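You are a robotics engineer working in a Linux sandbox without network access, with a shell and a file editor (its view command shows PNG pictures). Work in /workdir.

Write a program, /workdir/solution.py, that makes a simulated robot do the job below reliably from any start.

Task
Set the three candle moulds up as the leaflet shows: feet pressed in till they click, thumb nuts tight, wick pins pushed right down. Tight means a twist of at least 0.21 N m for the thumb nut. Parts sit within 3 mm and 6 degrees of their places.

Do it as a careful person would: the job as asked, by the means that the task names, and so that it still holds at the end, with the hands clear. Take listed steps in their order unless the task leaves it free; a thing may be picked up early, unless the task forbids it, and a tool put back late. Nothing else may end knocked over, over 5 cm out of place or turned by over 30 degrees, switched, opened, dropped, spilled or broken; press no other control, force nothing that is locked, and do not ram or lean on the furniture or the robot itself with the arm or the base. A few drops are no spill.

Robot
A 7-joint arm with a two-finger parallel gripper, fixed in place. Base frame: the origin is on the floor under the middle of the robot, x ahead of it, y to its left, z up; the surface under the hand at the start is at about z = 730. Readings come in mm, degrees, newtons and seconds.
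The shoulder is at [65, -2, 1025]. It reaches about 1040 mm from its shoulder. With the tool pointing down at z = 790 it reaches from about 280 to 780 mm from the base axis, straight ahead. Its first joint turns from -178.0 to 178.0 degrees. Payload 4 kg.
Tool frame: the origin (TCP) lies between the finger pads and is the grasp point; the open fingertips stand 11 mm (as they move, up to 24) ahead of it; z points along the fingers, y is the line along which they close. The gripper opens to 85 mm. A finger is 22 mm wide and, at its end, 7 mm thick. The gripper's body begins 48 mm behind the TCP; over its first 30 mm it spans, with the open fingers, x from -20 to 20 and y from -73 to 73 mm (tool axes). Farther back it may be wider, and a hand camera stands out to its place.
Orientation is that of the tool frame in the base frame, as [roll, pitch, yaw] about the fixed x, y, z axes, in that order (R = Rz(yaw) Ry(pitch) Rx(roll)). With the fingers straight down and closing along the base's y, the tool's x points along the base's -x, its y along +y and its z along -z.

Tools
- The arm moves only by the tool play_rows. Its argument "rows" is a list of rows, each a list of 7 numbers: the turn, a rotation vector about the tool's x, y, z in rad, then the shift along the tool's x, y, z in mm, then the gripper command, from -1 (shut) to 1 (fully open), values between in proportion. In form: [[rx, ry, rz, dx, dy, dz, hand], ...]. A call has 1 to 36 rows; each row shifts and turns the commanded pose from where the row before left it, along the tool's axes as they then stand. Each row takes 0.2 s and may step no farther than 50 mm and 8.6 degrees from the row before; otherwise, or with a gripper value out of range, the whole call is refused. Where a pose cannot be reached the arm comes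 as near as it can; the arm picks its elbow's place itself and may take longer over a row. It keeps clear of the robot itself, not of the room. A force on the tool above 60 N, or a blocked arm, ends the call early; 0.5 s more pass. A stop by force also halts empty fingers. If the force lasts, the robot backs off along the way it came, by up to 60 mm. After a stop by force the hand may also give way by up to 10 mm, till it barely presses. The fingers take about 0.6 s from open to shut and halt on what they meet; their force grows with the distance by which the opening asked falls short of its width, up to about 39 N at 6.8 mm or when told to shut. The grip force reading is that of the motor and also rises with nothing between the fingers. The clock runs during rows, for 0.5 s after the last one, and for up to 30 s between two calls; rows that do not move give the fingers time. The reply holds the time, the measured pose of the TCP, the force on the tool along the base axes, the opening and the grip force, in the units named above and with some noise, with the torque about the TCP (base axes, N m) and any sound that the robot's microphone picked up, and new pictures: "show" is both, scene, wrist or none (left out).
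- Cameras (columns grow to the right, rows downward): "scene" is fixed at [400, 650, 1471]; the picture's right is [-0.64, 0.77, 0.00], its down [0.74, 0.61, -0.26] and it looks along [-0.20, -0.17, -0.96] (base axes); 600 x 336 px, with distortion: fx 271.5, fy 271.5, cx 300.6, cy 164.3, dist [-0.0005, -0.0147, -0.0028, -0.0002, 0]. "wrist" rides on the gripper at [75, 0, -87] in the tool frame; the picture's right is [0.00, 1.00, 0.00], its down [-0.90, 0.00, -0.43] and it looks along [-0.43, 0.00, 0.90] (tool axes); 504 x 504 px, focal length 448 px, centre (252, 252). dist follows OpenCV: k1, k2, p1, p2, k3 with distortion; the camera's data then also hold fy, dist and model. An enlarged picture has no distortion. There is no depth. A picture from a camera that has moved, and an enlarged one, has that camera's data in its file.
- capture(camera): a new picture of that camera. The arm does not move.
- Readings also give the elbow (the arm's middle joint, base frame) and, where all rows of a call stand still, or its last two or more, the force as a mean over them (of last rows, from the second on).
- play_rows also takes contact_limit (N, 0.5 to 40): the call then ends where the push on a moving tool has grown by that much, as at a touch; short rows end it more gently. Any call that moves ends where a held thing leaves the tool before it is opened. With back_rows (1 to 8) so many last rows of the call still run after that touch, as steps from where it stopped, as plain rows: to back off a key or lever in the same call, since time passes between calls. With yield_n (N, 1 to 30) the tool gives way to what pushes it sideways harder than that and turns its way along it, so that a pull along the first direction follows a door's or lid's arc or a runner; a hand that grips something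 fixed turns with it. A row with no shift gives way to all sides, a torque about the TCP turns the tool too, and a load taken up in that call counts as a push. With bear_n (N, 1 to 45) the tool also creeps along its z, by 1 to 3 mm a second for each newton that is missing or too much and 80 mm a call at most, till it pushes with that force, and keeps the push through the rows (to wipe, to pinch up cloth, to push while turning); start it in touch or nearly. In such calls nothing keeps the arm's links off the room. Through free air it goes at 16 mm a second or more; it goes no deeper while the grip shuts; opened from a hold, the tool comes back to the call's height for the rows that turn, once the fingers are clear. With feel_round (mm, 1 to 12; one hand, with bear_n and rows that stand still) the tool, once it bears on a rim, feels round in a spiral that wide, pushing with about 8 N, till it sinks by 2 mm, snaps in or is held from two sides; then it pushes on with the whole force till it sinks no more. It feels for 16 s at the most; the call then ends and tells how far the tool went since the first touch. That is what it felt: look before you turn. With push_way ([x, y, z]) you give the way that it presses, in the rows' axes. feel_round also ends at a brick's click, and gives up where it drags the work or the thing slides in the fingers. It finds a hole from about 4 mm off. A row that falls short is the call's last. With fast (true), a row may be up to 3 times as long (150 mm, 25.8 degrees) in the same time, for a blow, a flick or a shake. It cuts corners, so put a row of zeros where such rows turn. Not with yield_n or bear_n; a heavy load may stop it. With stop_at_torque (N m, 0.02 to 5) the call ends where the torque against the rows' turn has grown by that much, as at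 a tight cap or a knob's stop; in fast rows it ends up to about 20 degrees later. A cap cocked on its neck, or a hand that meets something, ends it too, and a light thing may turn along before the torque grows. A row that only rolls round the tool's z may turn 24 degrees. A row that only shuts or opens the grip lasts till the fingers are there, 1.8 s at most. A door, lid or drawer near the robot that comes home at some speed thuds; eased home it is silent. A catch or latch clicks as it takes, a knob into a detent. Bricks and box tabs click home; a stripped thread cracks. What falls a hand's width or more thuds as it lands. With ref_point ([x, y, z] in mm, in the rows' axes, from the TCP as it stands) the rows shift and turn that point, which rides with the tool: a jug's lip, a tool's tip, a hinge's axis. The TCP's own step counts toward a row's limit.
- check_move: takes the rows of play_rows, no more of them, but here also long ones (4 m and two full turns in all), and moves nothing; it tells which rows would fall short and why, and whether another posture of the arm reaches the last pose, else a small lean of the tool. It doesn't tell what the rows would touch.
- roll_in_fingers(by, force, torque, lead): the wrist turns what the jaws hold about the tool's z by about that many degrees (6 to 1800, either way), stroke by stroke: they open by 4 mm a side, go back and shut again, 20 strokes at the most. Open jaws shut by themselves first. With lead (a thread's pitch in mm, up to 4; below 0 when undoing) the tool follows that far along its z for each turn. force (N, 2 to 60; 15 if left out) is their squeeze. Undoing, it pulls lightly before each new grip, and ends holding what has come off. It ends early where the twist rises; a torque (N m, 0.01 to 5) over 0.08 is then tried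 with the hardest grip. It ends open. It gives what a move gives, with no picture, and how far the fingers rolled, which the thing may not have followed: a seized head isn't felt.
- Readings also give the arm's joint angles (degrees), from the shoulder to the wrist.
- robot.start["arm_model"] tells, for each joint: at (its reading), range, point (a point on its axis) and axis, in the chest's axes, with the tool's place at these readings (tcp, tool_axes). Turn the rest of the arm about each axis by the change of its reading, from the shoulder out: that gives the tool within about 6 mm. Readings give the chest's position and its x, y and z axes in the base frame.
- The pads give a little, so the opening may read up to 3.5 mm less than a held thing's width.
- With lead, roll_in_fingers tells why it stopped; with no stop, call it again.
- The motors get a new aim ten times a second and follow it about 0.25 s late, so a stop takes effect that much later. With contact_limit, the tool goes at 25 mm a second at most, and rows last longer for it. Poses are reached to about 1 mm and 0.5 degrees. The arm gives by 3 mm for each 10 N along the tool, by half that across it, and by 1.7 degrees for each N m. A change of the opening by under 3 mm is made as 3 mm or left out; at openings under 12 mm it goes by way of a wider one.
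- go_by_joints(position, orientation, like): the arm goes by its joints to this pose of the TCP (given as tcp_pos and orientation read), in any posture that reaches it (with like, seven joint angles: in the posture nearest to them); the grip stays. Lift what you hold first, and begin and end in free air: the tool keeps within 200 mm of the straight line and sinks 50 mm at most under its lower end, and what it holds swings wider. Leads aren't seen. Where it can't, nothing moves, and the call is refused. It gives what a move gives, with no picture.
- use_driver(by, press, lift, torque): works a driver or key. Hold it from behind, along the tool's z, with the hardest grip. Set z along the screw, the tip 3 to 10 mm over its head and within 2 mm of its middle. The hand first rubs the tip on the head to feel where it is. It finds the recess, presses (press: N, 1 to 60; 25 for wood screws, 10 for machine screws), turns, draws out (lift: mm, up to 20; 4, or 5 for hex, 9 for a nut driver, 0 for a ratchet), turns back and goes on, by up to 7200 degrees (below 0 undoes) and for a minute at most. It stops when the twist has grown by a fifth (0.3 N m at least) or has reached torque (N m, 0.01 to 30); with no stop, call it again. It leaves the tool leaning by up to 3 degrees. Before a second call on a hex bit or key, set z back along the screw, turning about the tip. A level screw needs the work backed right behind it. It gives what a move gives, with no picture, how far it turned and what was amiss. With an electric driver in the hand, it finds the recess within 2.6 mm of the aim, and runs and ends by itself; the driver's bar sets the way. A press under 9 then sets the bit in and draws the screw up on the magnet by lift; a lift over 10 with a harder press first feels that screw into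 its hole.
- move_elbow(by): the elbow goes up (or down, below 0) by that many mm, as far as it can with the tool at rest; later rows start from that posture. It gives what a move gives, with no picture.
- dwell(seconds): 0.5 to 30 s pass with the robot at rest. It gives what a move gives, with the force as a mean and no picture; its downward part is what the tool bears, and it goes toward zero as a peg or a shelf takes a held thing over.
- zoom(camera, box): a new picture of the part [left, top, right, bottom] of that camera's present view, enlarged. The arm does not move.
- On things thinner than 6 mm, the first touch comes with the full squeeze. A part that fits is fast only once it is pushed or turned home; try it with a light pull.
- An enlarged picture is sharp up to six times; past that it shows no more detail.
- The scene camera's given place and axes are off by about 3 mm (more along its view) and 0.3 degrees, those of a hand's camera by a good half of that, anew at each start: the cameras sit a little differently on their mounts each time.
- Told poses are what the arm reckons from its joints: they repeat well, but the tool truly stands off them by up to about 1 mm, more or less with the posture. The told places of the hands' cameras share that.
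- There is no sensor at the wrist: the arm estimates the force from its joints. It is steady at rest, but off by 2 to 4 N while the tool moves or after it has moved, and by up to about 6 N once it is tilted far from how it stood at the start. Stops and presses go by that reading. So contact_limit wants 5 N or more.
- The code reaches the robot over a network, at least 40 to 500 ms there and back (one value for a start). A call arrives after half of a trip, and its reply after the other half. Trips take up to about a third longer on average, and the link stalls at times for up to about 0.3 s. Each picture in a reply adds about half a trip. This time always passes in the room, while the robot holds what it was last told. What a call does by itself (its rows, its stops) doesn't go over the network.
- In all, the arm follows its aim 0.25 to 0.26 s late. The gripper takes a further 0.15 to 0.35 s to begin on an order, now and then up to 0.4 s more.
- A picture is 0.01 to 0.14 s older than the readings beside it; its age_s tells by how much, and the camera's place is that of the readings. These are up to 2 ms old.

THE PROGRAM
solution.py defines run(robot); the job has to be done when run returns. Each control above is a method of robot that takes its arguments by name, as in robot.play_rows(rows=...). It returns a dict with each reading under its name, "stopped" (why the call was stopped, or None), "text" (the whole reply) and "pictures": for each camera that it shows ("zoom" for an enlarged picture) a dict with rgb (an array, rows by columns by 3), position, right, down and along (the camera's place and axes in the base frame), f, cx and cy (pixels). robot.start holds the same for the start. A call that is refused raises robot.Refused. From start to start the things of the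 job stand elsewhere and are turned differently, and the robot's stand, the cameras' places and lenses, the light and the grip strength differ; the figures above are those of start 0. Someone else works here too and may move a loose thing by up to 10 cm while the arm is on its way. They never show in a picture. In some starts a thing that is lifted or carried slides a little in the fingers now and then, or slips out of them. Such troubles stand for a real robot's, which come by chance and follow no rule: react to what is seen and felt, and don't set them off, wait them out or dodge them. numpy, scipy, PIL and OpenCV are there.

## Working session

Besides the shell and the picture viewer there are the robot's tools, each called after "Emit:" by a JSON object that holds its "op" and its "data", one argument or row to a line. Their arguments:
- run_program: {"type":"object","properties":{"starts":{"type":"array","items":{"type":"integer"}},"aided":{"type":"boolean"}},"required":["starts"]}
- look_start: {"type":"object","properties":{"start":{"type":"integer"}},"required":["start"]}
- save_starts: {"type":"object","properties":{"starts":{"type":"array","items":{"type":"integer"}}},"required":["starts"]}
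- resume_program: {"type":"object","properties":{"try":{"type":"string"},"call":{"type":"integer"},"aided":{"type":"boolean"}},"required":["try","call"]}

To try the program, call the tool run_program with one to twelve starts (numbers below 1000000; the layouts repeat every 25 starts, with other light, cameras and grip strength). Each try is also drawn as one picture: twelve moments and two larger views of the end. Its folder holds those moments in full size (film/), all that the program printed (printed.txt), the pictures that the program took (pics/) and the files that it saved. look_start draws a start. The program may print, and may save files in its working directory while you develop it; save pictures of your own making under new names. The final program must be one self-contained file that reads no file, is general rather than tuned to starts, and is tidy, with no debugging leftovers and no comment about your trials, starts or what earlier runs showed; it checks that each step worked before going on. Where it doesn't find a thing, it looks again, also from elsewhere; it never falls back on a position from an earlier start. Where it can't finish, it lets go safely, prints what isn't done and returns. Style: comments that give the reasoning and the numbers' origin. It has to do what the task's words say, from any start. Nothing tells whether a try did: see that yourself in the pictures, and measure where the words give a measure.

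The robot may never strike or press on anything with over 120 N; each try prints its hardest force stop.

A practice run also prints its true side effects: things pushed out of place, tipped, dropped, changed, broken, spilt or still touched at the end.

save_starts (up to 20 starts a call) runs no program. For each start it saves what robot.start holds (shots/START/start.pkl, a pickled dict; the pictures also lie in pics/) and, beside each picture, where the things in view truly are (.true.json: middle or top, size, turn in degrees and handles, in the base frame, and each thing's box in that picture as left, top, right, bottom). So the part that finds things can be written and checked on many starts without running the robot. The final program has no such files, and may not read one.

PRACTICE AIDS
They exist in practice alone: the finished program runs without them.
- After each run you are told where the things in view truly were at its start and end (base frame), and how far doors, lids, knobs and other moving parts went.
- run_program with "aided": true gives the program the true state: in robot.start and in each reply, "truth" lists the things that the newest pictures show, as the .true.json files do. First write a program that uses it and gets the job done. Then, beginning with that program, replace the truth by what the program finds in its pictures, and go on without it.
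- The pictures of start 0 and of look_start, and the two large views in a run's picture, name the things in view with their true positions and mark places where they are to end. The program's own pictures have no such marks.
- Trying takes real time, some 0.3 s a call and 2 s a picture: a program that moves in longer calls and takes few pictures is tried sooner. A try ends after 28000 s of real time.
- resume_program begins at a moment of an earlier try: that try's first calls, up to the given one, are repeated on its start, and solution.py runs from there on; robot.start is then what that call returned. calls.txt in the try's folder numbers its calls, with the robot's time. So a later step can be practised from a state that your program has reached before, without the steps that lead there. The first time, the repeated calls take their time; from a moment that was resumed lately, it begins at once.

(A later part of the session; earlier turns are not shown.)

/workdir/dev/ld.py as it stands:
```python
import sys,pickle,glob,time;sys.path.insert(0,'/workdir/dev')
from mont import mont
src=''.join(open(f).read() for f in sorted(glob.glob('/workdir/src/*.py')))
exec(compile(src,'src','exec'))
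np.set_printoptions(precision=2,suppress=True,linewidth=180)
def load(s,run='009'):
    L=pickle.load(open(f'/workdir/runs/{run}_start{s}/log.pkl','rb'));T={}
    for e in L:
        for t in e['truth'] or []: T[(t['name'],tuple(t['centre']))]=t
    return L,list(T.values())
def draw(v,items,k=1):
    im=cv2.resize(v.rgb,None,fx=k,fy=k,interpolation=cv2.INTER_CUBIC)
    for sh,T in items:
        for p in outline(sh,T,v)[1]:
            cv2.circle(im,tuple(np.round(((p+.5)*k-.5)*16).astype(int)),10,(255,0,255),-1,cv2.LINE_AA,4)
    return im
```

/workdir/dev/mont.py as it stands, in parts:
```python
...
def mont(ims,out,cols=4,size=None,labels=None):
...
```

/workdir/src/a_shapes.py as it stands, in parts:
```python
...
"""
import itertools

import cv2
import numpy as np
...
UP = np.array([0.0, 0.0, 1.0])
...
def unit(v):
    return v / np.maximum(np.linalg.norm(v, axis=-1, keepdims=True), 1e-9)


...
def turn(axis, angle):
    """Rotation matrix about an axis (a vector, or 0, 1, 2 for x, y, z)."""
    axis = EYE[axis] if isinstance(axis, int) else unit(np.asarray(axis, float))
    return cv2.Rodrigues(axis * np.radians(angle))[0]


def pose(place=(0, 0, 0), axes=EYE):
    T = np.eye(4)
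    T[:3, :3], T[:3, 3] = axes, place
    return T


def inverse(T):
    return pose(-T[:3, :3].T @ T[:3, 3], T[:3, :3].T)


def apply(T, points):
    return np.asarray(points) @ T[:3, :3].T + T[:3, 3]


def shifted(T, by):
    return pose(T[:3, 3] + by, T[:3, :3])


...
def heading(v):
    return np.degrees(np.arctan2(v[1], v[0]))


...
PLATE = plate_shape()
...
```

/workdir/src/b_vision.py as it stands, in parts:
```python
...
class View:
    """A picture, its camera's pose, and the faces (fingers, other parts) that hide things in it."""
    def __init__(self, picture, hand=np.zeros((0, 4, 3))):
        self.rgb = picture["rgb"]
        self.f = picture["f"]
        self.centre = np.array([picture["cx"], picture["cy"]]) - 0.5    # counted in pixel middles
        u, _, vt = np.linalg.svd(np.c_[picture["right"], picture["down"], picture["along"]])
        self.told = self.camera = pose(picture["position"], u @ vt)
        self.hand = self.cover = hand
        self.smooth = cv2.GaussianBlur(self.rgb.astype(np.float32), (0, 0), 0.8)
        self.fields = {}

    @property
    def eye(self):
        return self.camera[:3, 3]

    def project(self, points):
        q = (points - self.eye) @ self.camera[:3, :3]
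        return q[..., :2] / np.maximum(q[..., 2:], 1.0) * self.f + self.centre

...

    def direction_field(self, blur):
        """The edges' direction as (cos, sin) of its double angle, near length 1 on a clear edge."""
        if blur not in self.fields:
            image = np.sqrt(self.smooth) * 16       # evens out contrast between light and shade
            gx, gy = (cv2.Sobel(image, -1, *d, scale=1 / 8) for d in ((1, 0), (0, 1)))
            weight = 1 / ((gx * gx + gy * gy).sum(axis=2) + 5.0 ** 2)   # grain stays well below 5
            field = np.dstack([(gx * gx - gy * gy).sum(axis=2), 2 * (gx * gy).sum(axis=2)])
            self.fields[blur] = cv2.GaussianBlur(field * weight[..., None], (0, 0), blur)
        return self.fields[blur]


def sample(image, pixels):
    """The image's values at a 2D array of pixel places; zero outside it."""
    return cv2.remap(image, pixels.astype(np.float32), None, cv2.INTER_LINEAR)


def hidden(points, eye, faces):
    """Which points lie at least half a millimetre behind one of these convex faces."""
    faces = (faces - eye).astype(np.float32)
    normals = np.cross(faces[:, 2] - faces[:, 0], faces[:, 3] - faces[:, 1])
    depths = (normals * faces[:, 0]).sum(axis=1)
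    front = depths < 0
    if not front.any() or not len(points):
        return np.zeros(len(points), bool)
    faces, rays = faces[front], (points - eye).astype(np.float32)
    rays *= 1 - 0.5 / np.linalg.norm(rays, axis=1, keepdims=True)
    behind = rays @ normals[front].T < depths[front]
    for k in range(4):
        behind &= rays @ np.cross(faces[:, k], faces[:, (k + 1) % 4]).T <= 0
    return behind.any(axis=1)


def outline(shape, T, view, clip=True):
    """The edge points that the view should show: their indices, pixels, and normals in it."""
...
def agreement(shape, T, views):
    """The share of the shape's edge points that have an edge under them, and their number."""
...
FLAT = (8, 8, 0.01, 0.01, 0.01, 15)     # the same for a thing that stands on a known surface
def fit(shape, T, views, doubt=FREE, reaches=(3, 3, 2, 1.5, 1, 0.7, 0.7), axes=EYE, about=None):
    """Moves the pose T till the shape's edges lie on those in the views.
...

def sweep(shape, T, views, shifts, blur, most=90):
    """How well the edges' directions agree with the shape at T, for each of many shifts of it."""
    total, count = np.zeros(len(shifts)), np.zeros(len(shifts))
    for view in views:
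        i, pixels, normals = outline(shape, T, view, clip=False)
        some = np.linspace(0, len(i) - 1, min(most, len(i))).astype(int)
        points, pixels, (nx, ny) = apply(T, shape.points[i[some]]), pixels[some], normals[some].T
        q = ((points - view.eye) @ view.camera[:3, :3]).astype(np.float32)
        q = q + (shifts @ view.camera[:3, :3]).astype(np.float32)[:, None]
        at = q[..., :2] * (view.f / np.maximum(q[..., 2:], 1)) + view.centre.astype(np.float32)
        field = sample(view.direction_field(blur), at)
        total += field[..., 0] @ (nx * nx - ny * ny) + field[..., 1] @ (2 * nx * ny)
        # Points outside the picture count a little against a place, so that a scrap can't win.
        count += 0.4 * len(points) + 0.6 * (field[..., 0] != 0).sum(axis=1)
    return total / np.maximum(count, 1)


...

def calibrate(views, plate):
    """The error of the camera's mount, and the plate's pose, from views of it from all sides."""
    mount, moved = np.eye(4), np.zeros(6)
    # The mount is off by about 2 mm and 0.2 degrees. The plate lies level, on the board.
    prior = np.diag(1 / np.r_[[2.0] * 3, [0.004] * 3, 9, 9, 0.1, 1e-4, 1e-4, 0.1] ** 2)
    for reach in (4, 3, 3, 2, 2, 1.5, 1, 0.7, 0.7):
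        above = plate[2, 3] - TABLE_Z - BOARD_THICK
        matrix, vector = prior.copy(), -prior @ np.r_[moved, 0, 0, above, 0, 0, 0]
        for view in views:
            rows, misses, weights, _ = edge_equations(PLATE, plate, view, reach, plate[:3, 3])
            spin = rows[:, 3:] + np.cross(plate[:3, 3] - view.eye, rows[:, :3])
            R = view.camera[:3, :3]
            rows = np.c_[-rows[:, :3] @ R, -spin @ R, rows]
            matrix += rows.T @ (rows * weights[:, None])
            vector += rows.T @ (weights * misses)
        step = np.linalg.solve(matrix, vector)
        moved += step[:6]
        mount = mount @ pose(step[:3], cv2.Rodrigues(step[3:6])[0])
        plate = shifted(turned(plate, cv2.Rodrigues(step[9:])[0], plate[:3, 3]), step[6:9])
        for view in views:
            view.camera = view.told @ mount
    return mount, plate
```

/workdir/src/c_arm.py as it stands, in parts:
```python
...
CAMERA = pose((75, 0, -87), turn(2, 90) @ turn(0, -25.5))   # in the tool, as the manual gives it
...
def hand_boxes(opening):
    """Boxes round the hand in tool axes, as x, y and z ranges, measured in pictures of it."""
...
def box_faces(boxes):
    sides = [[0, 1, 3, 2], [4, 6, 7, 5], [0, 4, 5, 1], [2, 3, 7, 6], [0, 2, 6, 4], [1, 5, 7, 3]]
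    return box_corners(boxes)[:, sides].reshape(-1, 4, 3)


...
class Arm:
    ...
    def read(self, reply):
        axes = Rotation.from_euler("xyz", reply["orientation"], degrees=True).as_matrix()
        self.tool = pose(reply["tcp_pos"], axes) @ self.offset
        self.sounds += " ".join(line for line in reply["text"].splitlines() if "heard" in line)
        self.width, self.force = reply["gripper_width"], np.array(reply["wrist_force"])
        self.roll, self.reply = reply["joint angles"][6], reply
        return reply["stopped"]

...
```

View /workdir/start0/pics/000_scene.png

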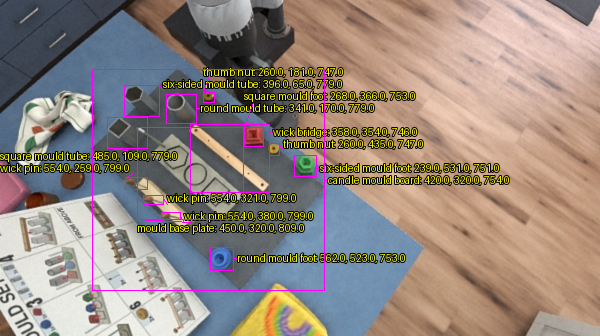

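```bash
cd /workdir && cat dev/mont.py && cat > tmp/s1.py <<'E'
exec(open('dev/ld.py').read())
from PIL import Image
import sys
L,T=load(int(sys.argv[1]))
mont([Image.fromarray(e['pic']['rgb']) for e in L if e['tag'] in('sweep','survey')][-9:],'tmp/a.png',3,400)
for t in T: print(t)
E
python tmp/s1.py 2 | cut -c1-260
```

```text
import sys,pickle,numpy as np
from PIL import Image,ImageDraw
def mont(ims,out,cols=4,size=None,labels=None):
    ims=[Image.fromarray(i) if isinstance(i,np.ndarray) else i for i in ims]
    if size: ims=[i.resize((size,int(size*i.height/i.width)),Image.LANCZOS) for i in ims]
    w=max(i.width for i in ims);h=max(i.height for i in ims)
    W=Image.new('RGB',(w*min(cols,len(ims)),h*((len(ims)+cols-1)//cols)))
    d=ImageDraw.Draw(W)
    for k,i in enumerate(ims):
        W.paste(i,((k%cols)*w,(k//cols)*h))
        if labels: d.text(((k%cols)*w+3,(k//cols)*h+3),str(labels[k]),fill=(255,0,255))
    W.save(out)
if __name__=='__main__':
    L=pickle.load(open(sys.argv[1],'rb'))
    idx=eval(sys.argv[2]) if len(sys.argv)>2 else range(len(L))
    mont([L[i]['pic']['rgb'] for i in idx],'tmp/a.png',int(sys.argv[3]) if len(sys.argv)>3 else 4,int(sys.argv[4]) if len(sys.argv)>4 else None,[f"{i} {L[i]['tag']}" for i in idx])
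{'name': 'square mould tube', 'centre': [340.0, 17.0, 751.0], 'size': [43.0, 43.0, 80.0], 'yaw': -162.0, 'tilt': 90, 'foot_top_z': [730.0, 773.0]}
{'name': 'wick pin', 'centre': [554.0, 430.0, 799.0], 'size': [15.0, 15.0, 121.0], 'yaw': -90.0, 'tilt': 1, 'foot_top_z': [739.0, 860.0]}
{'name': 'round mould tube', 'centre': [419.0, 169.0, 779.0], 'size': [46.0, 46.0, 80.0], 'yaw': 166.0, 'tilt': 0, 'foot_top_z': [739.0, 819.0]}
{'name': 'wick pin', 'centre': [554.0, 371.0, 799.0], 'size': [15.0, 15.0, 121.0], 'yaw': -90.0, 'tilt': 1, 'foot_top_z': [739.0, 860.0]}
{'name': 'six-sided mould tube', 'centre': [257.0, 309.0, 779.0], 'size': [54.0, 47.0, 80.0], 'yaw': -74.0, 'tilt': 0, 'foot_top_z': [739.0, 819.0]}
{'name': 'wick pin', 'centre': [554.0, 309.0, 799.0], 'size': [15.0, 15.0, 121.0], 'yaw': -90.0, 'tilt': 1, 'foot_top_z': [739.0, 860.0]}
{'name': 'wick bridge', 'centre': [348.0, 370.0, 746.0], 'size': [275.0, 24.0, 14.0], 'yaw': -90.0, 'tilt': 0, 'foot_top_z': [739.0, 753.0]}
{'name': 'square mould foot', 'centre': [442.0, 557.0, 753.0], 'size': [49.0, 49.0, 28.0], 'yaw': -54.0, 'tilt': 0, 'foot_top_z': [739.0, 767.0]}
{'name': 'round mould foot', 'centre': [443.0, 652.0, 753.0], 'size': [52.0, 52.0, 28.0], 'yaw': -156.0, 'tilt': 0, 'foot_top_z': [739.0, 767.0]}
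{'name': 'six-sided mould foot', 'centre': [360.0, 643.0, 753.0], 'size': [61.0, 53.0, 28.0], 'yaw': -107.0, 'tilt': 0, 'foot_top_z': [739.0, 767.0]}
{'name': 'thumb nut', 'centre': [242.0, 466.0, 742.0], 'size': [29.0, 29.0, 16.0], 'yaw': -110.0, 'tilt': 45, 'foot_top_z': [722.0, 761.0]}
{'name': 'thumb nut', 'centre': [259.0, 216.0, 747.0], 'size': [29.0, 29.0, 16.0], 'yaw': -90.0, 'tilt': 0, 'foot_top_z': [739.0, 755.0]}
{'name': 'mould base plate', 'centre': [450.0, 370.0, 809.0], 'size': [275.0, 80.0, 140.0], 'yaw': -90.0, 'tilt': 0, 'foot_top_z': [739.0, 879.0]}
{'name': 'candle mould board', 'centre': [420.0, 370.0, 754.0], 'size': [580.0, 340.0, 49.0], 'yaw': -90.0, 'tilt': 0, 'foot_top_z': [730.0, 779.0]}
{'name': 'leaf cloth', 'centre': [584.0, -62.0, 751.0], 'corners': [[739.0, 1.0, 740.0], [520.0, 21.0, 746.0], [524.0, -107.0, 756.0], [684.0, -152.0, 731.0]], 'top_z': 792.0, 'own_corners': [[485.0, -50.0, 740.0], [573.0, -29.0, 731.0], [739.0, 1.0, 740.0], [
{'name': 'candle tin lid', 'centre': [680.0, 110.0, 737.0], 'size': [59.0, 59.0, 14.0], 'yaw': -90.0, 'tilt': 0, 'foot_top_z': [730.0, 744.0]}
{'name': 'gift candle tin', 'centre': [770.0, 110.0, 752.0], 'size': [58.0, 58.0, 45.0], 'yaw': -90.0, 'tilt': 0, 'foot_top_z': [730.0, 775.0]}
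{'name': 'candle mould leaflet', 'centre': [768.0, 379.0, 863.0], 'size': [420.0, 193.0, 265.0], 'yaw': -85.0, 'tilt': 0, 'foot_top_z': [730.0, 995.0]}
{'name': 'folded yellow t-shirt', 'centre': [631.0, 805.0, 761.0], 'size': [189.0, 229.0, 21.0], 'yaw': -89.0, 'tilt': 0, 'foot_top_z': [751.0, 772.0]}
{'name': 'folded yellow t-shirt', 'centre': [630.0, 797.0, 740.0], 'size': [189.0, 229.0, 21.0], 'yaw': -91.0, 'tilt': 0, 'foot_top_z': [728.0, 752.0]}
```

View /workdir/tmp/a.png

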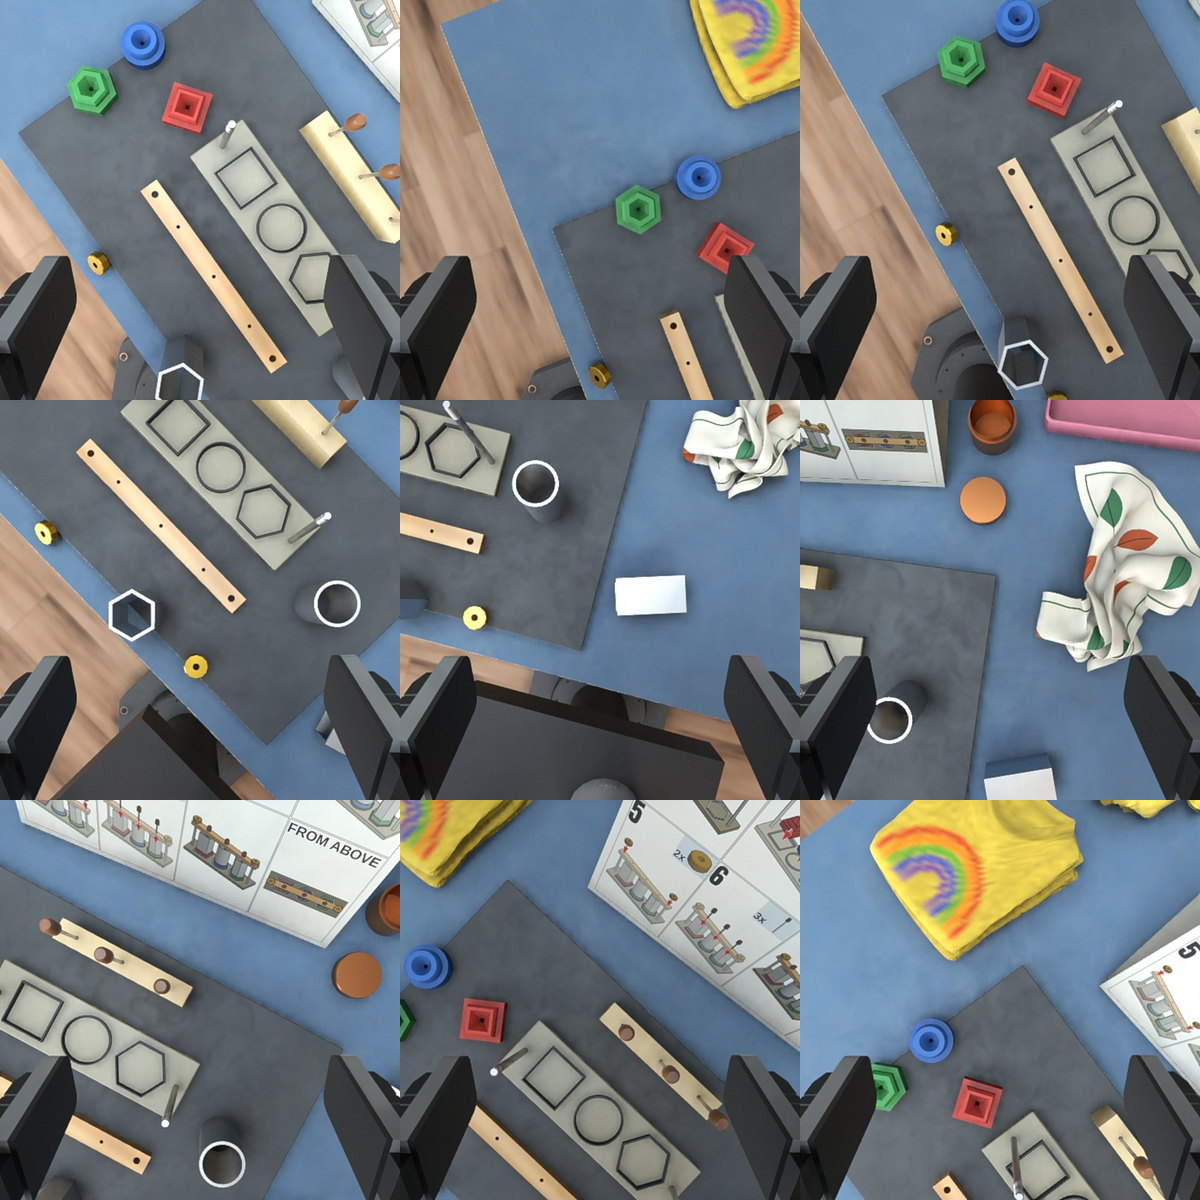

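```bash
cd /workdir && cat > tmp/s2.py <<'E'
import json,pickle,sys,numpy as np
for s in range(25):
    T={}
    for ss in (s,s+25):
      if ss>39: continue
      for c in('scene','wrist'):
        for t in json.load(open(f'shots/{ss}/pics/000_{c}.true.json'))['things']:
            if 'size' in t: T[(t['name'],tuple(np.round(np.array(t['centre'])/8)))]=t
    b=[t for t in T.values() if t['name']=='candle mould board']
    if not b: print(s,'no board'); continue
    b=b[0]; y=np.radians(b['yaw']); R=np.array([[np.cos(y),np.sin(y)],[-np.sin(y),np.cos(y)]])
    out=[]
    for t in T.values():
        n=t['name']
        if not any(k in n for k in('foot','tube','nut','bridge')): continue
        n=n.replace('mould ','').replace('six-sided','H').replace('square','S').replace('round','R').replace('thumb ','').replace('wick ','').replace(' foot','f').replace(' tube','t')
        u,v=R@(np.array(t['centre'][:2])-b['centre'][:2])
        if t['tilt']>1 or abs(u)>280 or abs(v)>160 or (n=='bridge' and (abs(u)>20 or abs(v+72)>20)): out.append(f"{n}({u:.0f},{v:.0f},{t['centre'][2]:.0f})t{t['tilt']}r{np.hypot(*t['centre'][:2]):.0f}")
    print(s,b['centre'][:2],' '.join(sorted(out)))
E
python tmp/s2.py
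```

```text
0 [420.0, 320.0] Hf(-211,-181,751)t14r582 bridge(-34,-62,746)t0r503
1 [470.0, 370.0] Ht(353,-63,754)t90r407
2 no board
3 [470.0, 320.0] Rf(-134,-161,753)t0r549 Sf(-302,-165,751)t12r693 St(282,-107,779)t0r365 nut(93,-161,747)t0r383
4 [420.0, 420.0] St(243,182,777)t17r627 nut(-97,-167,747)t0r576 nut(70,-167,747)t0r432
5 no board
6 [420.0, 420.0] Hf(-303,-127,750)t13r780 nut(64,-180,740)t14r429
7 [470.0, 370.0] Rf(-301,1,751)t16r820
8 [470.0, 370.0] Hf(-276,-176,752)t17r710 nut(-132,-179,740)t14r580 nut(112,-165,747)t0r399
9 [420.0, 370.0] Rt(335,-115,753)t90r307 nut(-153,-167,747)t0r581
10 [520.0, 370.0] nut(132,-167,747)t0r426
11 no board
12 [420.0, 420.0] nut(88,-168,747)t0r417
13 [470.0, 420.0] Hf(-302,-59,750)t14r831 Rt(286,-92,779)t0r401 nut(101,-165,747)t0r441
14 [420.0, 370.0] Ht(308,-69,776)t15r356 St(237,165,779)t0r600 nut(63,-179,741)t43r390
15 [520.0, 320.0] nut(51,-165,747)t0r445
16 [520.0, 220.0] Rt(281,-76,779)t0r448 St(254,183,777)t16r704 nut(85,-178,742)t50r368
17 [570.0, 70.0] Ht(254,208,763)t76r799
18 [470.0, 420.0] Ht(309,-140,775)t14r348 Sf(-302,-125,751)t12r800 bridge(74,-180,742)t27r451
19 [420.0, 370.0] Hf(-281,-82,753)t0r734 St(267,167,779)t0r596
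20 [330.0, 470.0] Ht(322,194,754)t90r931 Rt(357,-130,754)t90r767 nut(146,-161,747)t0r568
21 [470.0, 370.0] Ht(346,-65,753)t90r406 Sf(-299,22,751)t14r830
22 [570.0, 70.0] Hf(-264,-178,751)t16r515 Ht(301,-176,774)t14r457 Rf(-298,21,751)t18r696 bridge(46,-63,746)t0r508 nut(-150,-180,741)t41r448
23 [420.0, 420.0] Rf(-286,-120,753)t0r767 nut(-130,-181,741)t40r600 nut(72,-161,747)t0r434
24 [470.0, 320.0] Ht(337,20,754)t90r490 Rf(-241,160,753)t0r844
```

```bash
cd /workdir && cat > tmp/s3.py <<'E'
import pickle,sys;sys.path.insert(0,'dev')
from mont import *
ims=[]
for s in range(40):
    st=pickle.load(open(f'shots/{s}/start.pkl','rb'));p=st['pictures']['scene']
    if s<14: print(s,{k:v for k,v in p.items() if k not in('rgb','right','down')},p['rgb'].shape)
    ims.append(p['rgb'])
print({k:v for k,v in st['pictures']['wrist'].items() if k!='rgb'})
mont(ims[:24],'tmp/a.png',4,400,list(range(24)))
E
python tmp/s3.py | cut -c1-270
```

```text
0 {'position': array([ 400.,  650., 1471.]), 'along': array([-0.2036, -0.1684, -0.9645]), 'f': 271.5, 'cx': 300.6, 'cy': 164.3, 'fy': 271.5, 'dist': array([-0.0005, -0.0147, -0.0028, -0.0002,  0.    ]), 'model': 'radial', 'age_s': 0.085} (336, 600, 3)
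1 {'position': array([  50., -650., 1311.]), 'along': array([ 0.0419,  0.8468, -0.5303]), 'f': 249.1, 'cx': 300.6, 'cy': 164.3, 'fy': 249.1, 'dist': array([-0.0005, -0.0147, -0.0028, -0.0002,  0.    ]), 'model': 'radial', 'age_s': 0.094} (336, 600, 3)
2 {'position': array([ 400.,  500., 1471.]), 'along': array([-0.1656, -0.2114, -0.9633]), 'f': 258.6, 'cx': 300.6, 'cy': 164.3, 'fy': 258.6, 'dist': array([-0.0005, -0.0147, -0.0028, -0.0002,  0.    ]), 'model': 'radial', 'age_s': 0.032} (336, 600, 3)
3 {'position': array([  50.,  500., 1471.]), 'along': array([ 0.5562, -0.0185, -0.8309]), 'f': 252.3, 'cx': 300.6, 'cy': 164.3, 'fy': 252.3, 'dist': array([-0.0005, -0.0147, -0.0028, -0.0002,  0.    ]), 'model': 'radial', 'age_s': 0.048} (336, 600, 3)
4 {'position': array([  50.,  500., 1471.]), 'along': array([ 0.6494, -0.0331, -0.7597]), 'f': 280.3, 'cx': 300.6, 'cy': 164.3, 'fy': 280.3, 'dist': array([-0.0005, -0.0147, -0.0028, -0.0002,  0.    ]), 'model': 'radial', 'age_s': 0.025} (336, 600, 3)
5 {'position': array([  50.,  500., 1471.]), 'along': array([ 0.106 , -0.4953, -0.8622]), 'f': 244.5, 'cx': 300.6, 'cy': 164.3, 'fy': 244.4, 'dist': array([-0.0005, -0.0147, -0.0028, -0.0002,  0.    ]), 'model': 'radial', 'age_s': 0.018} (336, 600, 3)
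6 {'position': array([ 400.,  500., 1311.]), 'along': array([ 0.0122, -0.0427, -0.999 ]), 'f': 230.9, 'cx': 300.6, 'cy': 164.3, 'fy': 230.9, 'dist': array([-0.0005, -0.0147, -0.0028, -0.0002,  0.    ]), 'model': 'radial', 'age_s': 0.09} (336, 600, 3)
7 {'position': array([ 400., -650., 1311.]), 'along': array([ 0.5578,  0.5648, -0.6081]), 'f': 237.7, 'cx': 300.6, 'cy': 164.3, 'fy': 237.7, 'dist': array([-0.0005, -0.0147, -0.0028, -0.0002,  0.    ]), 'model': 'radial', 'age_s': 0.034} (336, 600, 3)
8 {'position': array([ 400.,  500., 1311.]), 'along': array([-0.2687, -0.1952, -0.9432]), 'f': 230.9, 'cx': 300.6, 'cy': 164.3, 'fy': 230.9, 'dist': array([-0.0005, -0.0147, -0.0028, -0.0002,  0.    ]), 'model': 'radial', 'age_s': 0.036} (336, 600, 3)
9 {'position': array([  50.,  500., 1471.]), 'along': array([ 0.0027, -0.3272, -0.945 ]), 'f': 240.7, 'cx': 300.6, 'cy': 164.3, 'fy': 240.6, 'dist': array([-0.0005, -0.0147, -0.0028, -0.0002,  0.    ]), 'model': 'radial', 'age_s': 0.045} (336, 600, 3)
10 {'position': array([ 400., -500., 1311.]), 'along': array([-0.1105,  0.8421, -0.5279]), 'f': 278.2, 'cx': 300.6, 'cy': 164.3, 'fy': 278.2, 'dist': array([-0.0005, -0.0147, -0.0028, -0.0002,  0.    ]), 'model': 'radial', 'age_s': 0.024} (336, 600, 3)
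11 {'position': array([  50.,  500., 1471.]), 'along': array([ 0.3878, -0.3986, -0.8311]), 'f': 259.4, 'cx': 300.6, 'cy': 164.3, 'fy': 259.4, 'dist': array([-0.0005, -0.0147, -0.0028, -0.0002,  0.    ]), 'model': 'radial', 'age_s': 0.097} (336, 600, 3)
12 {'position': array([ 220.,  650., 1311.]), 'along': array([ 0.3476, -0.2681, -0.8985]), 'f': 267.9, 'cx': 300.6, 'cy': 164.3, 'fy': 267.9, 'dist': array([-0.0005, -0.0147, -0.0028, -0.0002,  0.    ]), 'model': 'radial', 'age_s': 0.042} (336, 600, 3)
13 {'position': array([ 220.,  500., 1311.]), 'along': array([ 0.0624,  0.1076, -0.9922]), 'f': 244.0, 'cx': 300.6, 'cy': 164.3, 'fy': 244.0, 'dist': array([-0.0005, -0.0147, -0.0028, -0.0002,  0.    ]), 'model': 'radial', 'age_s': 0.037} (336, 600, 3)
{'position': array([ 303.1,  262.6, 1104.3]), 'right': array([1.5e-03, 1.0e+00, 2.0e-04]), 'down': array([ 0.9034, -0.0014,  0.4289]), 'along': array([ 4.289e-01, -5.000e-04, -9.034e-01]), 'f': 448.4, 'cx': 252.0, 'cy': 252.0, 'age_s': 0.04}
```

View /workdir/tmp/a.png

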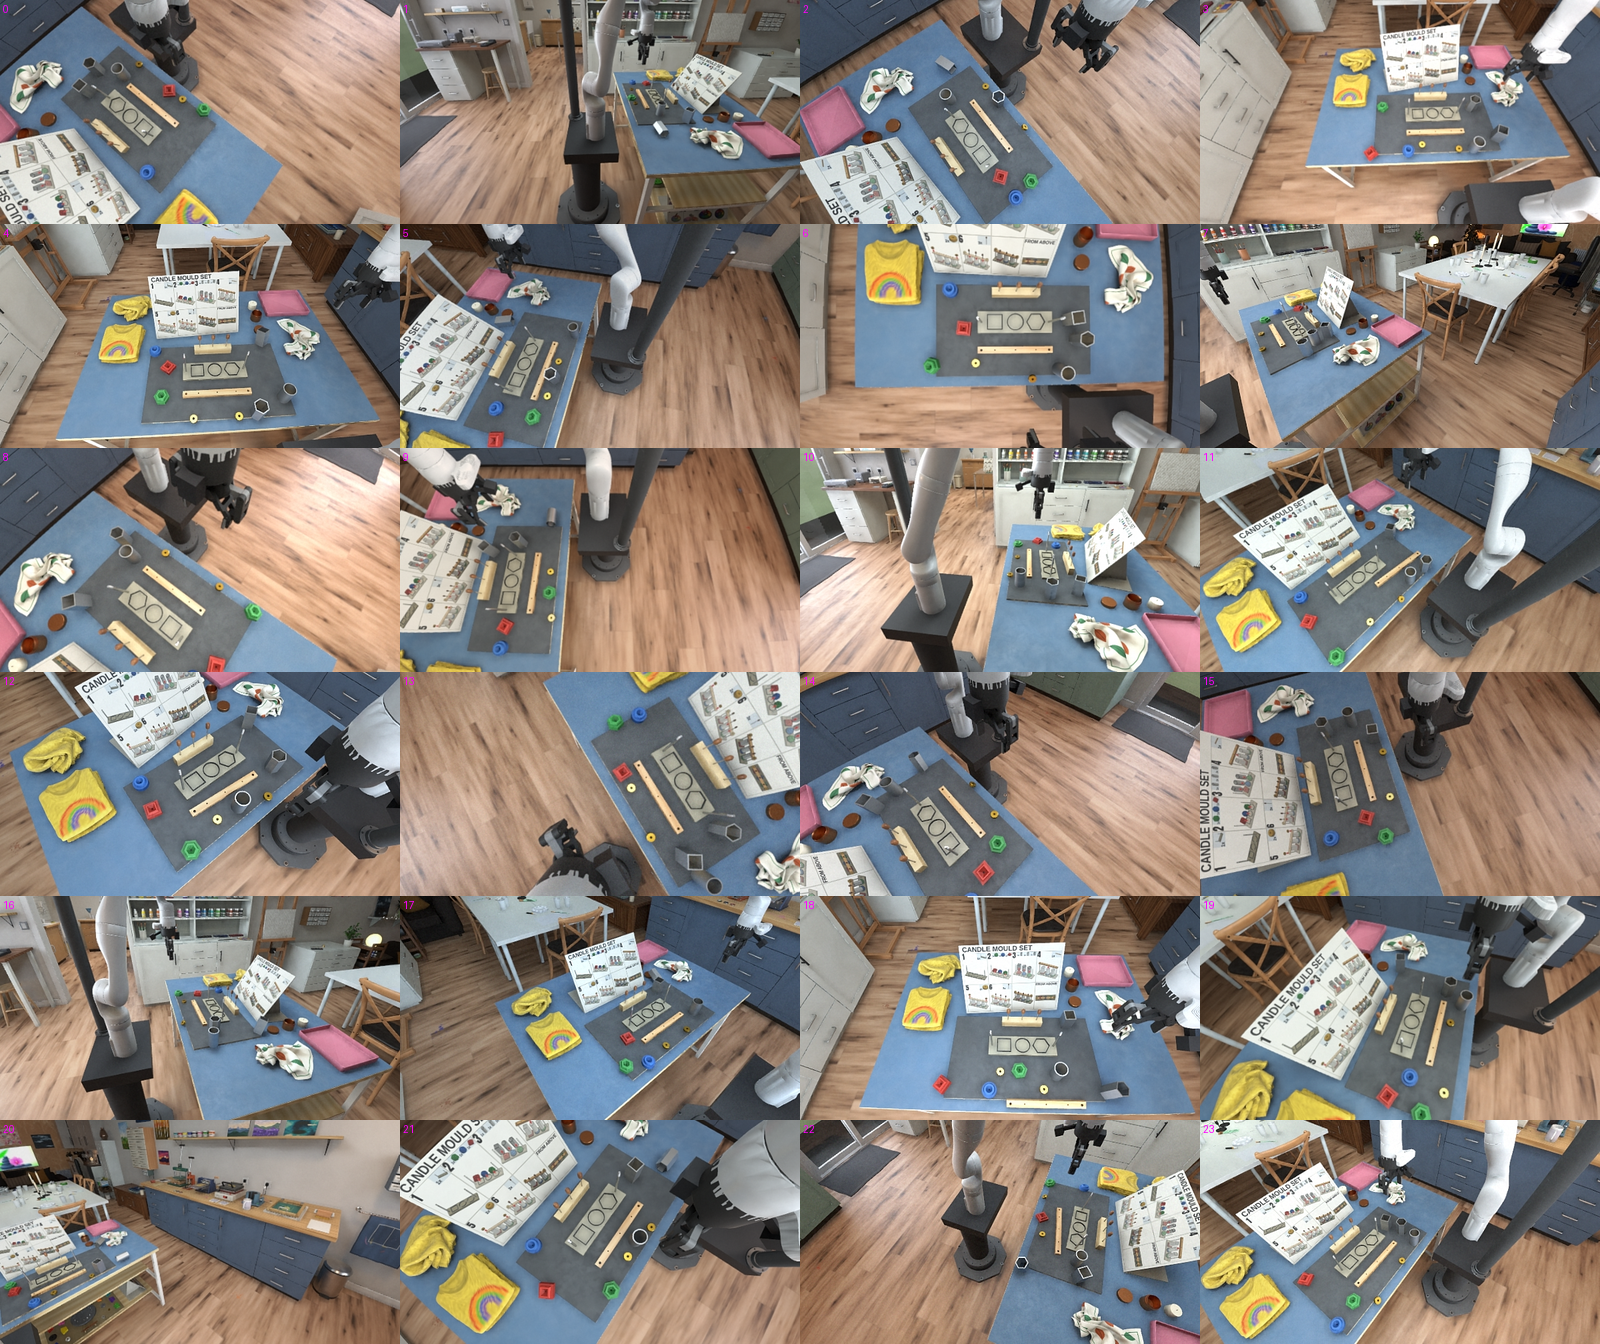

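```bash
cd /workdir && python - <<'E'
import re
s=open('src/b_vision.py').read()
a=s.index('def sweep('); b=s.index('def calibrate(')
s=s[:a]+s[b:]
s=s.replace('''    def direction_field(self, blur):
        """The edges' direction as (cos, sin) of its double angle, near length 1 on a clear edge."""
        if blur not in self.fields:
            image = np.sqrt(self.smooth) * 16       # evens out contrast between light and shade
            gx, gy = (cv2.Sobel(image, -1, *d, scale=1 / 8) for d in ((1, 0), (0, 1)))
            weight = 1 / ((gx * gx + gy * gy).sum(axis=2) + 5.0 ** 2)   # grain stays well below 5
            field = np.dstack([(gx * gx - gy * gy).sum(axis=2), 2 * (gx * gy).sum(axis=2)])
            self.fields[blur] = cv2.GaussianBlur(field * weight[..., None], (0, 0), blur)
        return self.fields[blur]
''','''    @cached_property
    def clear(self):
        """1 where the picture shows the room, 0 where it shows the fingers."""
        mask = np.ones(self.rgb.shape[:2], np.float32)
        for face in self.project(self.hand):
            cv2.fillConvexPoly(mask, np.round(face).astype(np.int32), 0)
        return cv2.erode(mask, np.ones((7, 7)))

    @cached_property
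    def directions(self):
        """The edges' direction as (cos, sin) of its double angle, spread over about 2 mm."""
        image = np.sqrt(self.smooth) * 16       # evens out contrast between light and shade
        gx, gy = (cv2.Sobel(image, -1, *d, scale=1 / 8) for d in ((1, 0), (0, 1)))
        weight = self.clear / ((gx * gx + gy * gy).sum(axis=2) + 5.0 ** 2)  # grain is well below 5
        field = np.dstack([(gx * gx - gy * gy).sum(axis=2), 2 * (gx * gy).sum(axis=2)])
        return cv2.GaussianBlur(field * weight[..., None], (0, 0), 2.0)

    @cached_property
    def tint(self):
        """Red and blue against green, as logarithms. Unlike brightness, exposure leaves it alone."""
        light = np.log(self.smooth + 6)
        return light[..., [0, 2]] - light[..., [1]]

    def sees(self, points):
        """Which of these points lie in the picture, and not behind the fingers."""
        return pick_up(self.clear, self.project(points)) > 0
''')
s=s.replace("        self.fields = {}\n","")
s=s.replace('''def hidden(''','''def pick_up(image, pixels):
    """The image's values at a list of pixel places, however long; zero outside it."""
    x, y = np.round(np.clip(pixels, -1, image.shape[1::-1])).astype(int).T
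    return np.pad(image, [(0, 1), (0, 1)] + [(0, 0)] * (image.ndim - 2))[y, x]


def hidden(''')
open('src/b_vision.py','w').write(s)
s=open('src/a_shapes.py').read()
s=s.replace("import itertools\n","import itertools\nfrom functools import cached_property\n")
open('src/a_shapes.py','w').write(s)
E
cat > src/e_search.py <<'E'


# ------------------------------------------------------------------------------------------------
# Finding things whose place isn't known
# ------------------------------------------------------------------------------------------------

def grid(T, half, step):
    """Points that fill a rectangle with these half sides, round the origin of the frame T."""
    x, y = (np.arange(-h, h + 0.01, step) for h in np.broadcast_to(half, 2))
    return apply(T, np.stack(np.meshgrid(x, y, [0.0], indexing="ij"), axis=-1).reshape(-1, 3))


def sweep(shape, T, views, shifts):
    """How well the edges' directions agree with the shape at T, for each of many shifts of it."""
    total, count = np.zeros(len(shifts)), np.zeros(len(shifts))
    for view in views:
        i, _, normals = outline(shape, T, view, clip=False)
        some = np.linspace(0, len(i) - 1, min(80, len(i))).astype(int)
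        R, (nx, ny) = view.camera[:3, :3], normals[some].T.astype(np.float32)
        q = (((apply(T, shape.points[i[some]]) - view.eye) @ R).astype(np.float32)
             + (shifts @ R).astype(np.float32)[:, None])
        at = q[..., :2] * (view.f / np.maximum(q[..., 2:], 1)) + view.centre.astype(np.float32)
        field = sample(view.directions, at)
        total += field[..., 0] @ (nx * nx - ny * ny) + field[..., 1] @ (2 * nx * ny)
        count += sample(view.clear, at).mean(axis=1)
    # Half a view's worth of misses is added, so that a scrap at a picture's edge can't win.
    return total / 80 / (count + 0.5)


def matches(shape, poses, views, spots, most, apart):
    """The best poses of the shape, among these poses round the origin shifted to these spots.

    The outline depends on where a thing is seen from, so it is drawn anew for each 120 mm square.
    """
    scores, which = np.zeros(len(spots)), np.zeros(len(spots), int)
    squares = np.unique((spots[:, :2] - spots[:, :2].min(axis=0)) // 120, axis=0,
                        return_inverse=True)[1].ravel()
    for square in np.unique(squares):
        i = np.flatnonzero(squares == square)
        middle = spots[i].mean(axis=0)
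        seeing = [view for view in views if view.sees(spots[i]).any()]
        table = np.array([sweep(shape, shifted(T, middle), seeing, spots[i] - middle)
                          for T in poses])
        scores[i], which[i] = table.max(axis=0), table.argmax(axis=0)
    found = []
    while len(found) < most and scores.max() > 0:
        best = scores.argmax()
        found.append(shifted(poses[which[best]], spots[best]))
        scores[np.linalg.norm(spots - spots[best], axis=1) < apart] = 0
    return found


WIDE = (5, 4, 3, 3, 2, 2, 1.5, 1.5)     # reaches of a fit that starts from a match


def find_plate(shape, views, spots):
    """The pose of the plate (or the plate with parts on it), or None."""
    poses = [pose(axes=turn(2, yaw)) for yaw in range(0, 360, 4)]
    # The plate looks nearly the same when turned end for end, so both ways are fitted.
    fits = [fit(shape, T @ pose(axes=turn(2, yaw)), views, FLAT, WIDE)
            for T in matches(shape, poses, views, spots, 3, 20) for yaw in (0, 180)]
    scores = [share * min(count / 350, 1) for share, count in
              (agreement(shape, T, views) for T in fits)]
    print("plate", np.round(scores, 2))
    return fits[np.argmax(scores)] if max(scores, default=0) > 0.5 else None


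def lying(part, tilts, step):
    """Poses of a part that touch the level z = 0, with the place to hold it over the origin.

    From one to the next, no point of the part moves much farther than step.
    """
    shape, hold = part.shape, part.holds[0][0] * UP
    coarse = np.degrees(step / np.linalg.norm(shape.cloud - hold, axis=1).max())
    spin = np.degrees(step / np.linalg.norm(shape.cloud[:, :2], axis=1).max())
    for tilt in tilts:
        rolls = np.arange(0, 360 / part.sides, spin)
        yaws = np.arange(0, 360, coarse / max(np.sin(np.radians(tilt)), 1e-3))
        if part.kind == "bridge":
            yaws, rolls = np.arange(0, 360 if tilt else 180, spin), [0]
        elif tilt == 90:    # on its side it lies on a face, and a tube has two like ends
            yaws, rolls = yaws[yaws < (180 if part.kind == "tube" else 360)], [0]
        for yaw, roll in itertools.product(yaws, rolls):
            R = turn(2, yaw) @ turn(0, tilt) @ turn(2, roll)
            yield pose([*-(R @ hold)[:2], -(shape.cloud @ R[2]).min()], R)


def colour_share(part, view, grey):
    """A picture of how far each pixel's surroundings have the part's colour."""
    tint = view.tint - grey
    if part.tint is None:
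        mask = np.linalg.norm(tint, axis=2) < 0.3
    else:
        along, across = tint @ unit(part.tint), tint @ unit(part.tint[::-1] * [1, -1])
        mask = (along > 0.6 * np.linalg.norm(part.tint)) & (abs(across) < 0.55 * along)
    return cv2.GaussianBlur(mask.astype(np.float32), (0, 0), 3)
E
cat > tmp/s4.py <<'E'
exec(open('dev/ld.py').read())
def mk(e):
    v=View(e['pic']); tool=v.told@inverse(CAMERA); v.hand=v.cover=apply(tool,box_faces(hand_boxes(e['w'])[:8])); return v
for s in (0,1,2,4,5,9,14,16,17,18,20,22):
    L,T=load(s); t=[t for t in T if t['name']=='mould base plate'][0]
    for e in L:
        if e['tag']!='sweep': continue
        v=mk(e); t0=time.time()
        P=find_plate(PLATE,[v],grid(pose([*v.eye[:2],739],turn(2,heading(v.camera[:3,0]))),210,5))
        print(s,None if P is None else (P[:3,3],round(heading(P[:3,0]),1)),t['centre'],t['yaw'],'inview',v.sees(apply(pose([*t['centre'][:2],750],turn(2,t['yaw'])),[[-137,0,0],[0,0,0],[137,0,0]])),round(time.time()-t0,1))
E
python tmp/s4.py
```

```text
plate [0.8  0.51 0.45 0.44 0.28 0.21]
0 (array([448.63, 317.19, 739.  ]), np.float64(-90.4)) [450.0, 320.0, 809.0] -90.0 inview [ True False False] 5.4
plate [0.86 0.55 0.54 0.45 0.61 0.3 ]
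1 (array([499.22, 371.18, 739.  ]), np.float64(-89.9)) [500.0, 370.0, 809.0] -90.0 inview [ True  True False] 5.4
plate [0.16 0.15 0.22 0.2  0.23 0.21]
2 None [450.0, 370.0, 809.0] -90.0 inview [False False False] 4.9
plate [0.3  0.3  0.2  0.23 0.25 0.26]
2 None [450.0, 370.0, 809.0] -90.0 inview [False False False] 4.9
plate [0.99 0.63 0.56 0.4  0.33 0.3 ]
2 (array([449.78, 368.35, 739.  ]), np.float64(-89.9)) [450.0, 370.0, 809.0] -90.0 inview [ True  True False] 5.2
plate [0.21 0.19 0.2  0.21 0.19 0.18]
4 None [450.0, 420.0, 809.0] -90.0 inview [False False False] 4.9
plate [0.52 0.54 0.27 0.24 0.26 0.26]
4 (array([448.72, 417.04, 739.  ]), np.float64(91.4)) [450.0, 420.0, 809.0] -90.0 inview [False  True  True] 5.4
plate [0.25 0.22 0.11 0.11 0.21 0.19]
5 None [450.0, 320.0, 809.0] -90.0 inview [False False False] 5.0
plate [0.75 0.44 0.27 0.29 0.26 0.23]
5 (array([449.02, 318.22, 739.  ]), np.float64(-90.3)) [450.0, 320.0, 809.0] -90.0 inview [ True  True  True] 5.3
plate [0.61 0.39 0.31 0.3  0.25 0.3 ]
9 (array([449.98, 368.55, 739.  ]), np.float64(-91.2)) [450.0, 370.0, 809.0] -90.0 inview [False  True  True] 5.3
plate [0.19 0.17 0.18 0.18 0.2  0.2 ]
14 None [450.0, 370.0, 809.0] -90.0 inview [ True False False] 5.7
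plate [0.32 0.36 0.29 0.16 0.17 0.16]
16 None [550.0, 220.0, 809.0] -90.0 inview [ True  True False] 5.8
plate [0.21 0.18 0.19 0.16 0.14 0.15]
17 None [600.0, 70.0, 809.0] -90.0 inview [False False  True] 5.4
plate [0.94 0.54 0.42 0.47 0.38 0.35]
17 (array([599.63,  71.74, 739.  ]), np.float64(-90.2)) [600.0, 70.0, 809.0] -90.0 inview [ True  True  True] 4.9
plate [0.56 0.38 0.4  0.34 0.32 0.23]
18 (array([502.83, 419.14, 739.  ]), np.float64(-91.9)) [500.0, 420.0, 809.0] -90.0 inview [False  True  True] 5.2
plate [0.77 0.66 0.28 0.23 0.37 0.32]
20 (array([331.45, 499.91, 739.  ]), np.float64(-0.0)) [330.0, 500.0, 809.0] 0.0 inview [ True  True False] 4.5
plate [0.88 0.58 0.47 0.39 0.31 0.26]
22 (array([602.46,  68.08, 739.  ]), np.float64(-90.0)) [600.0, 70.0, 809.0] -90.0 inview [ True  True  True] 5.1
```

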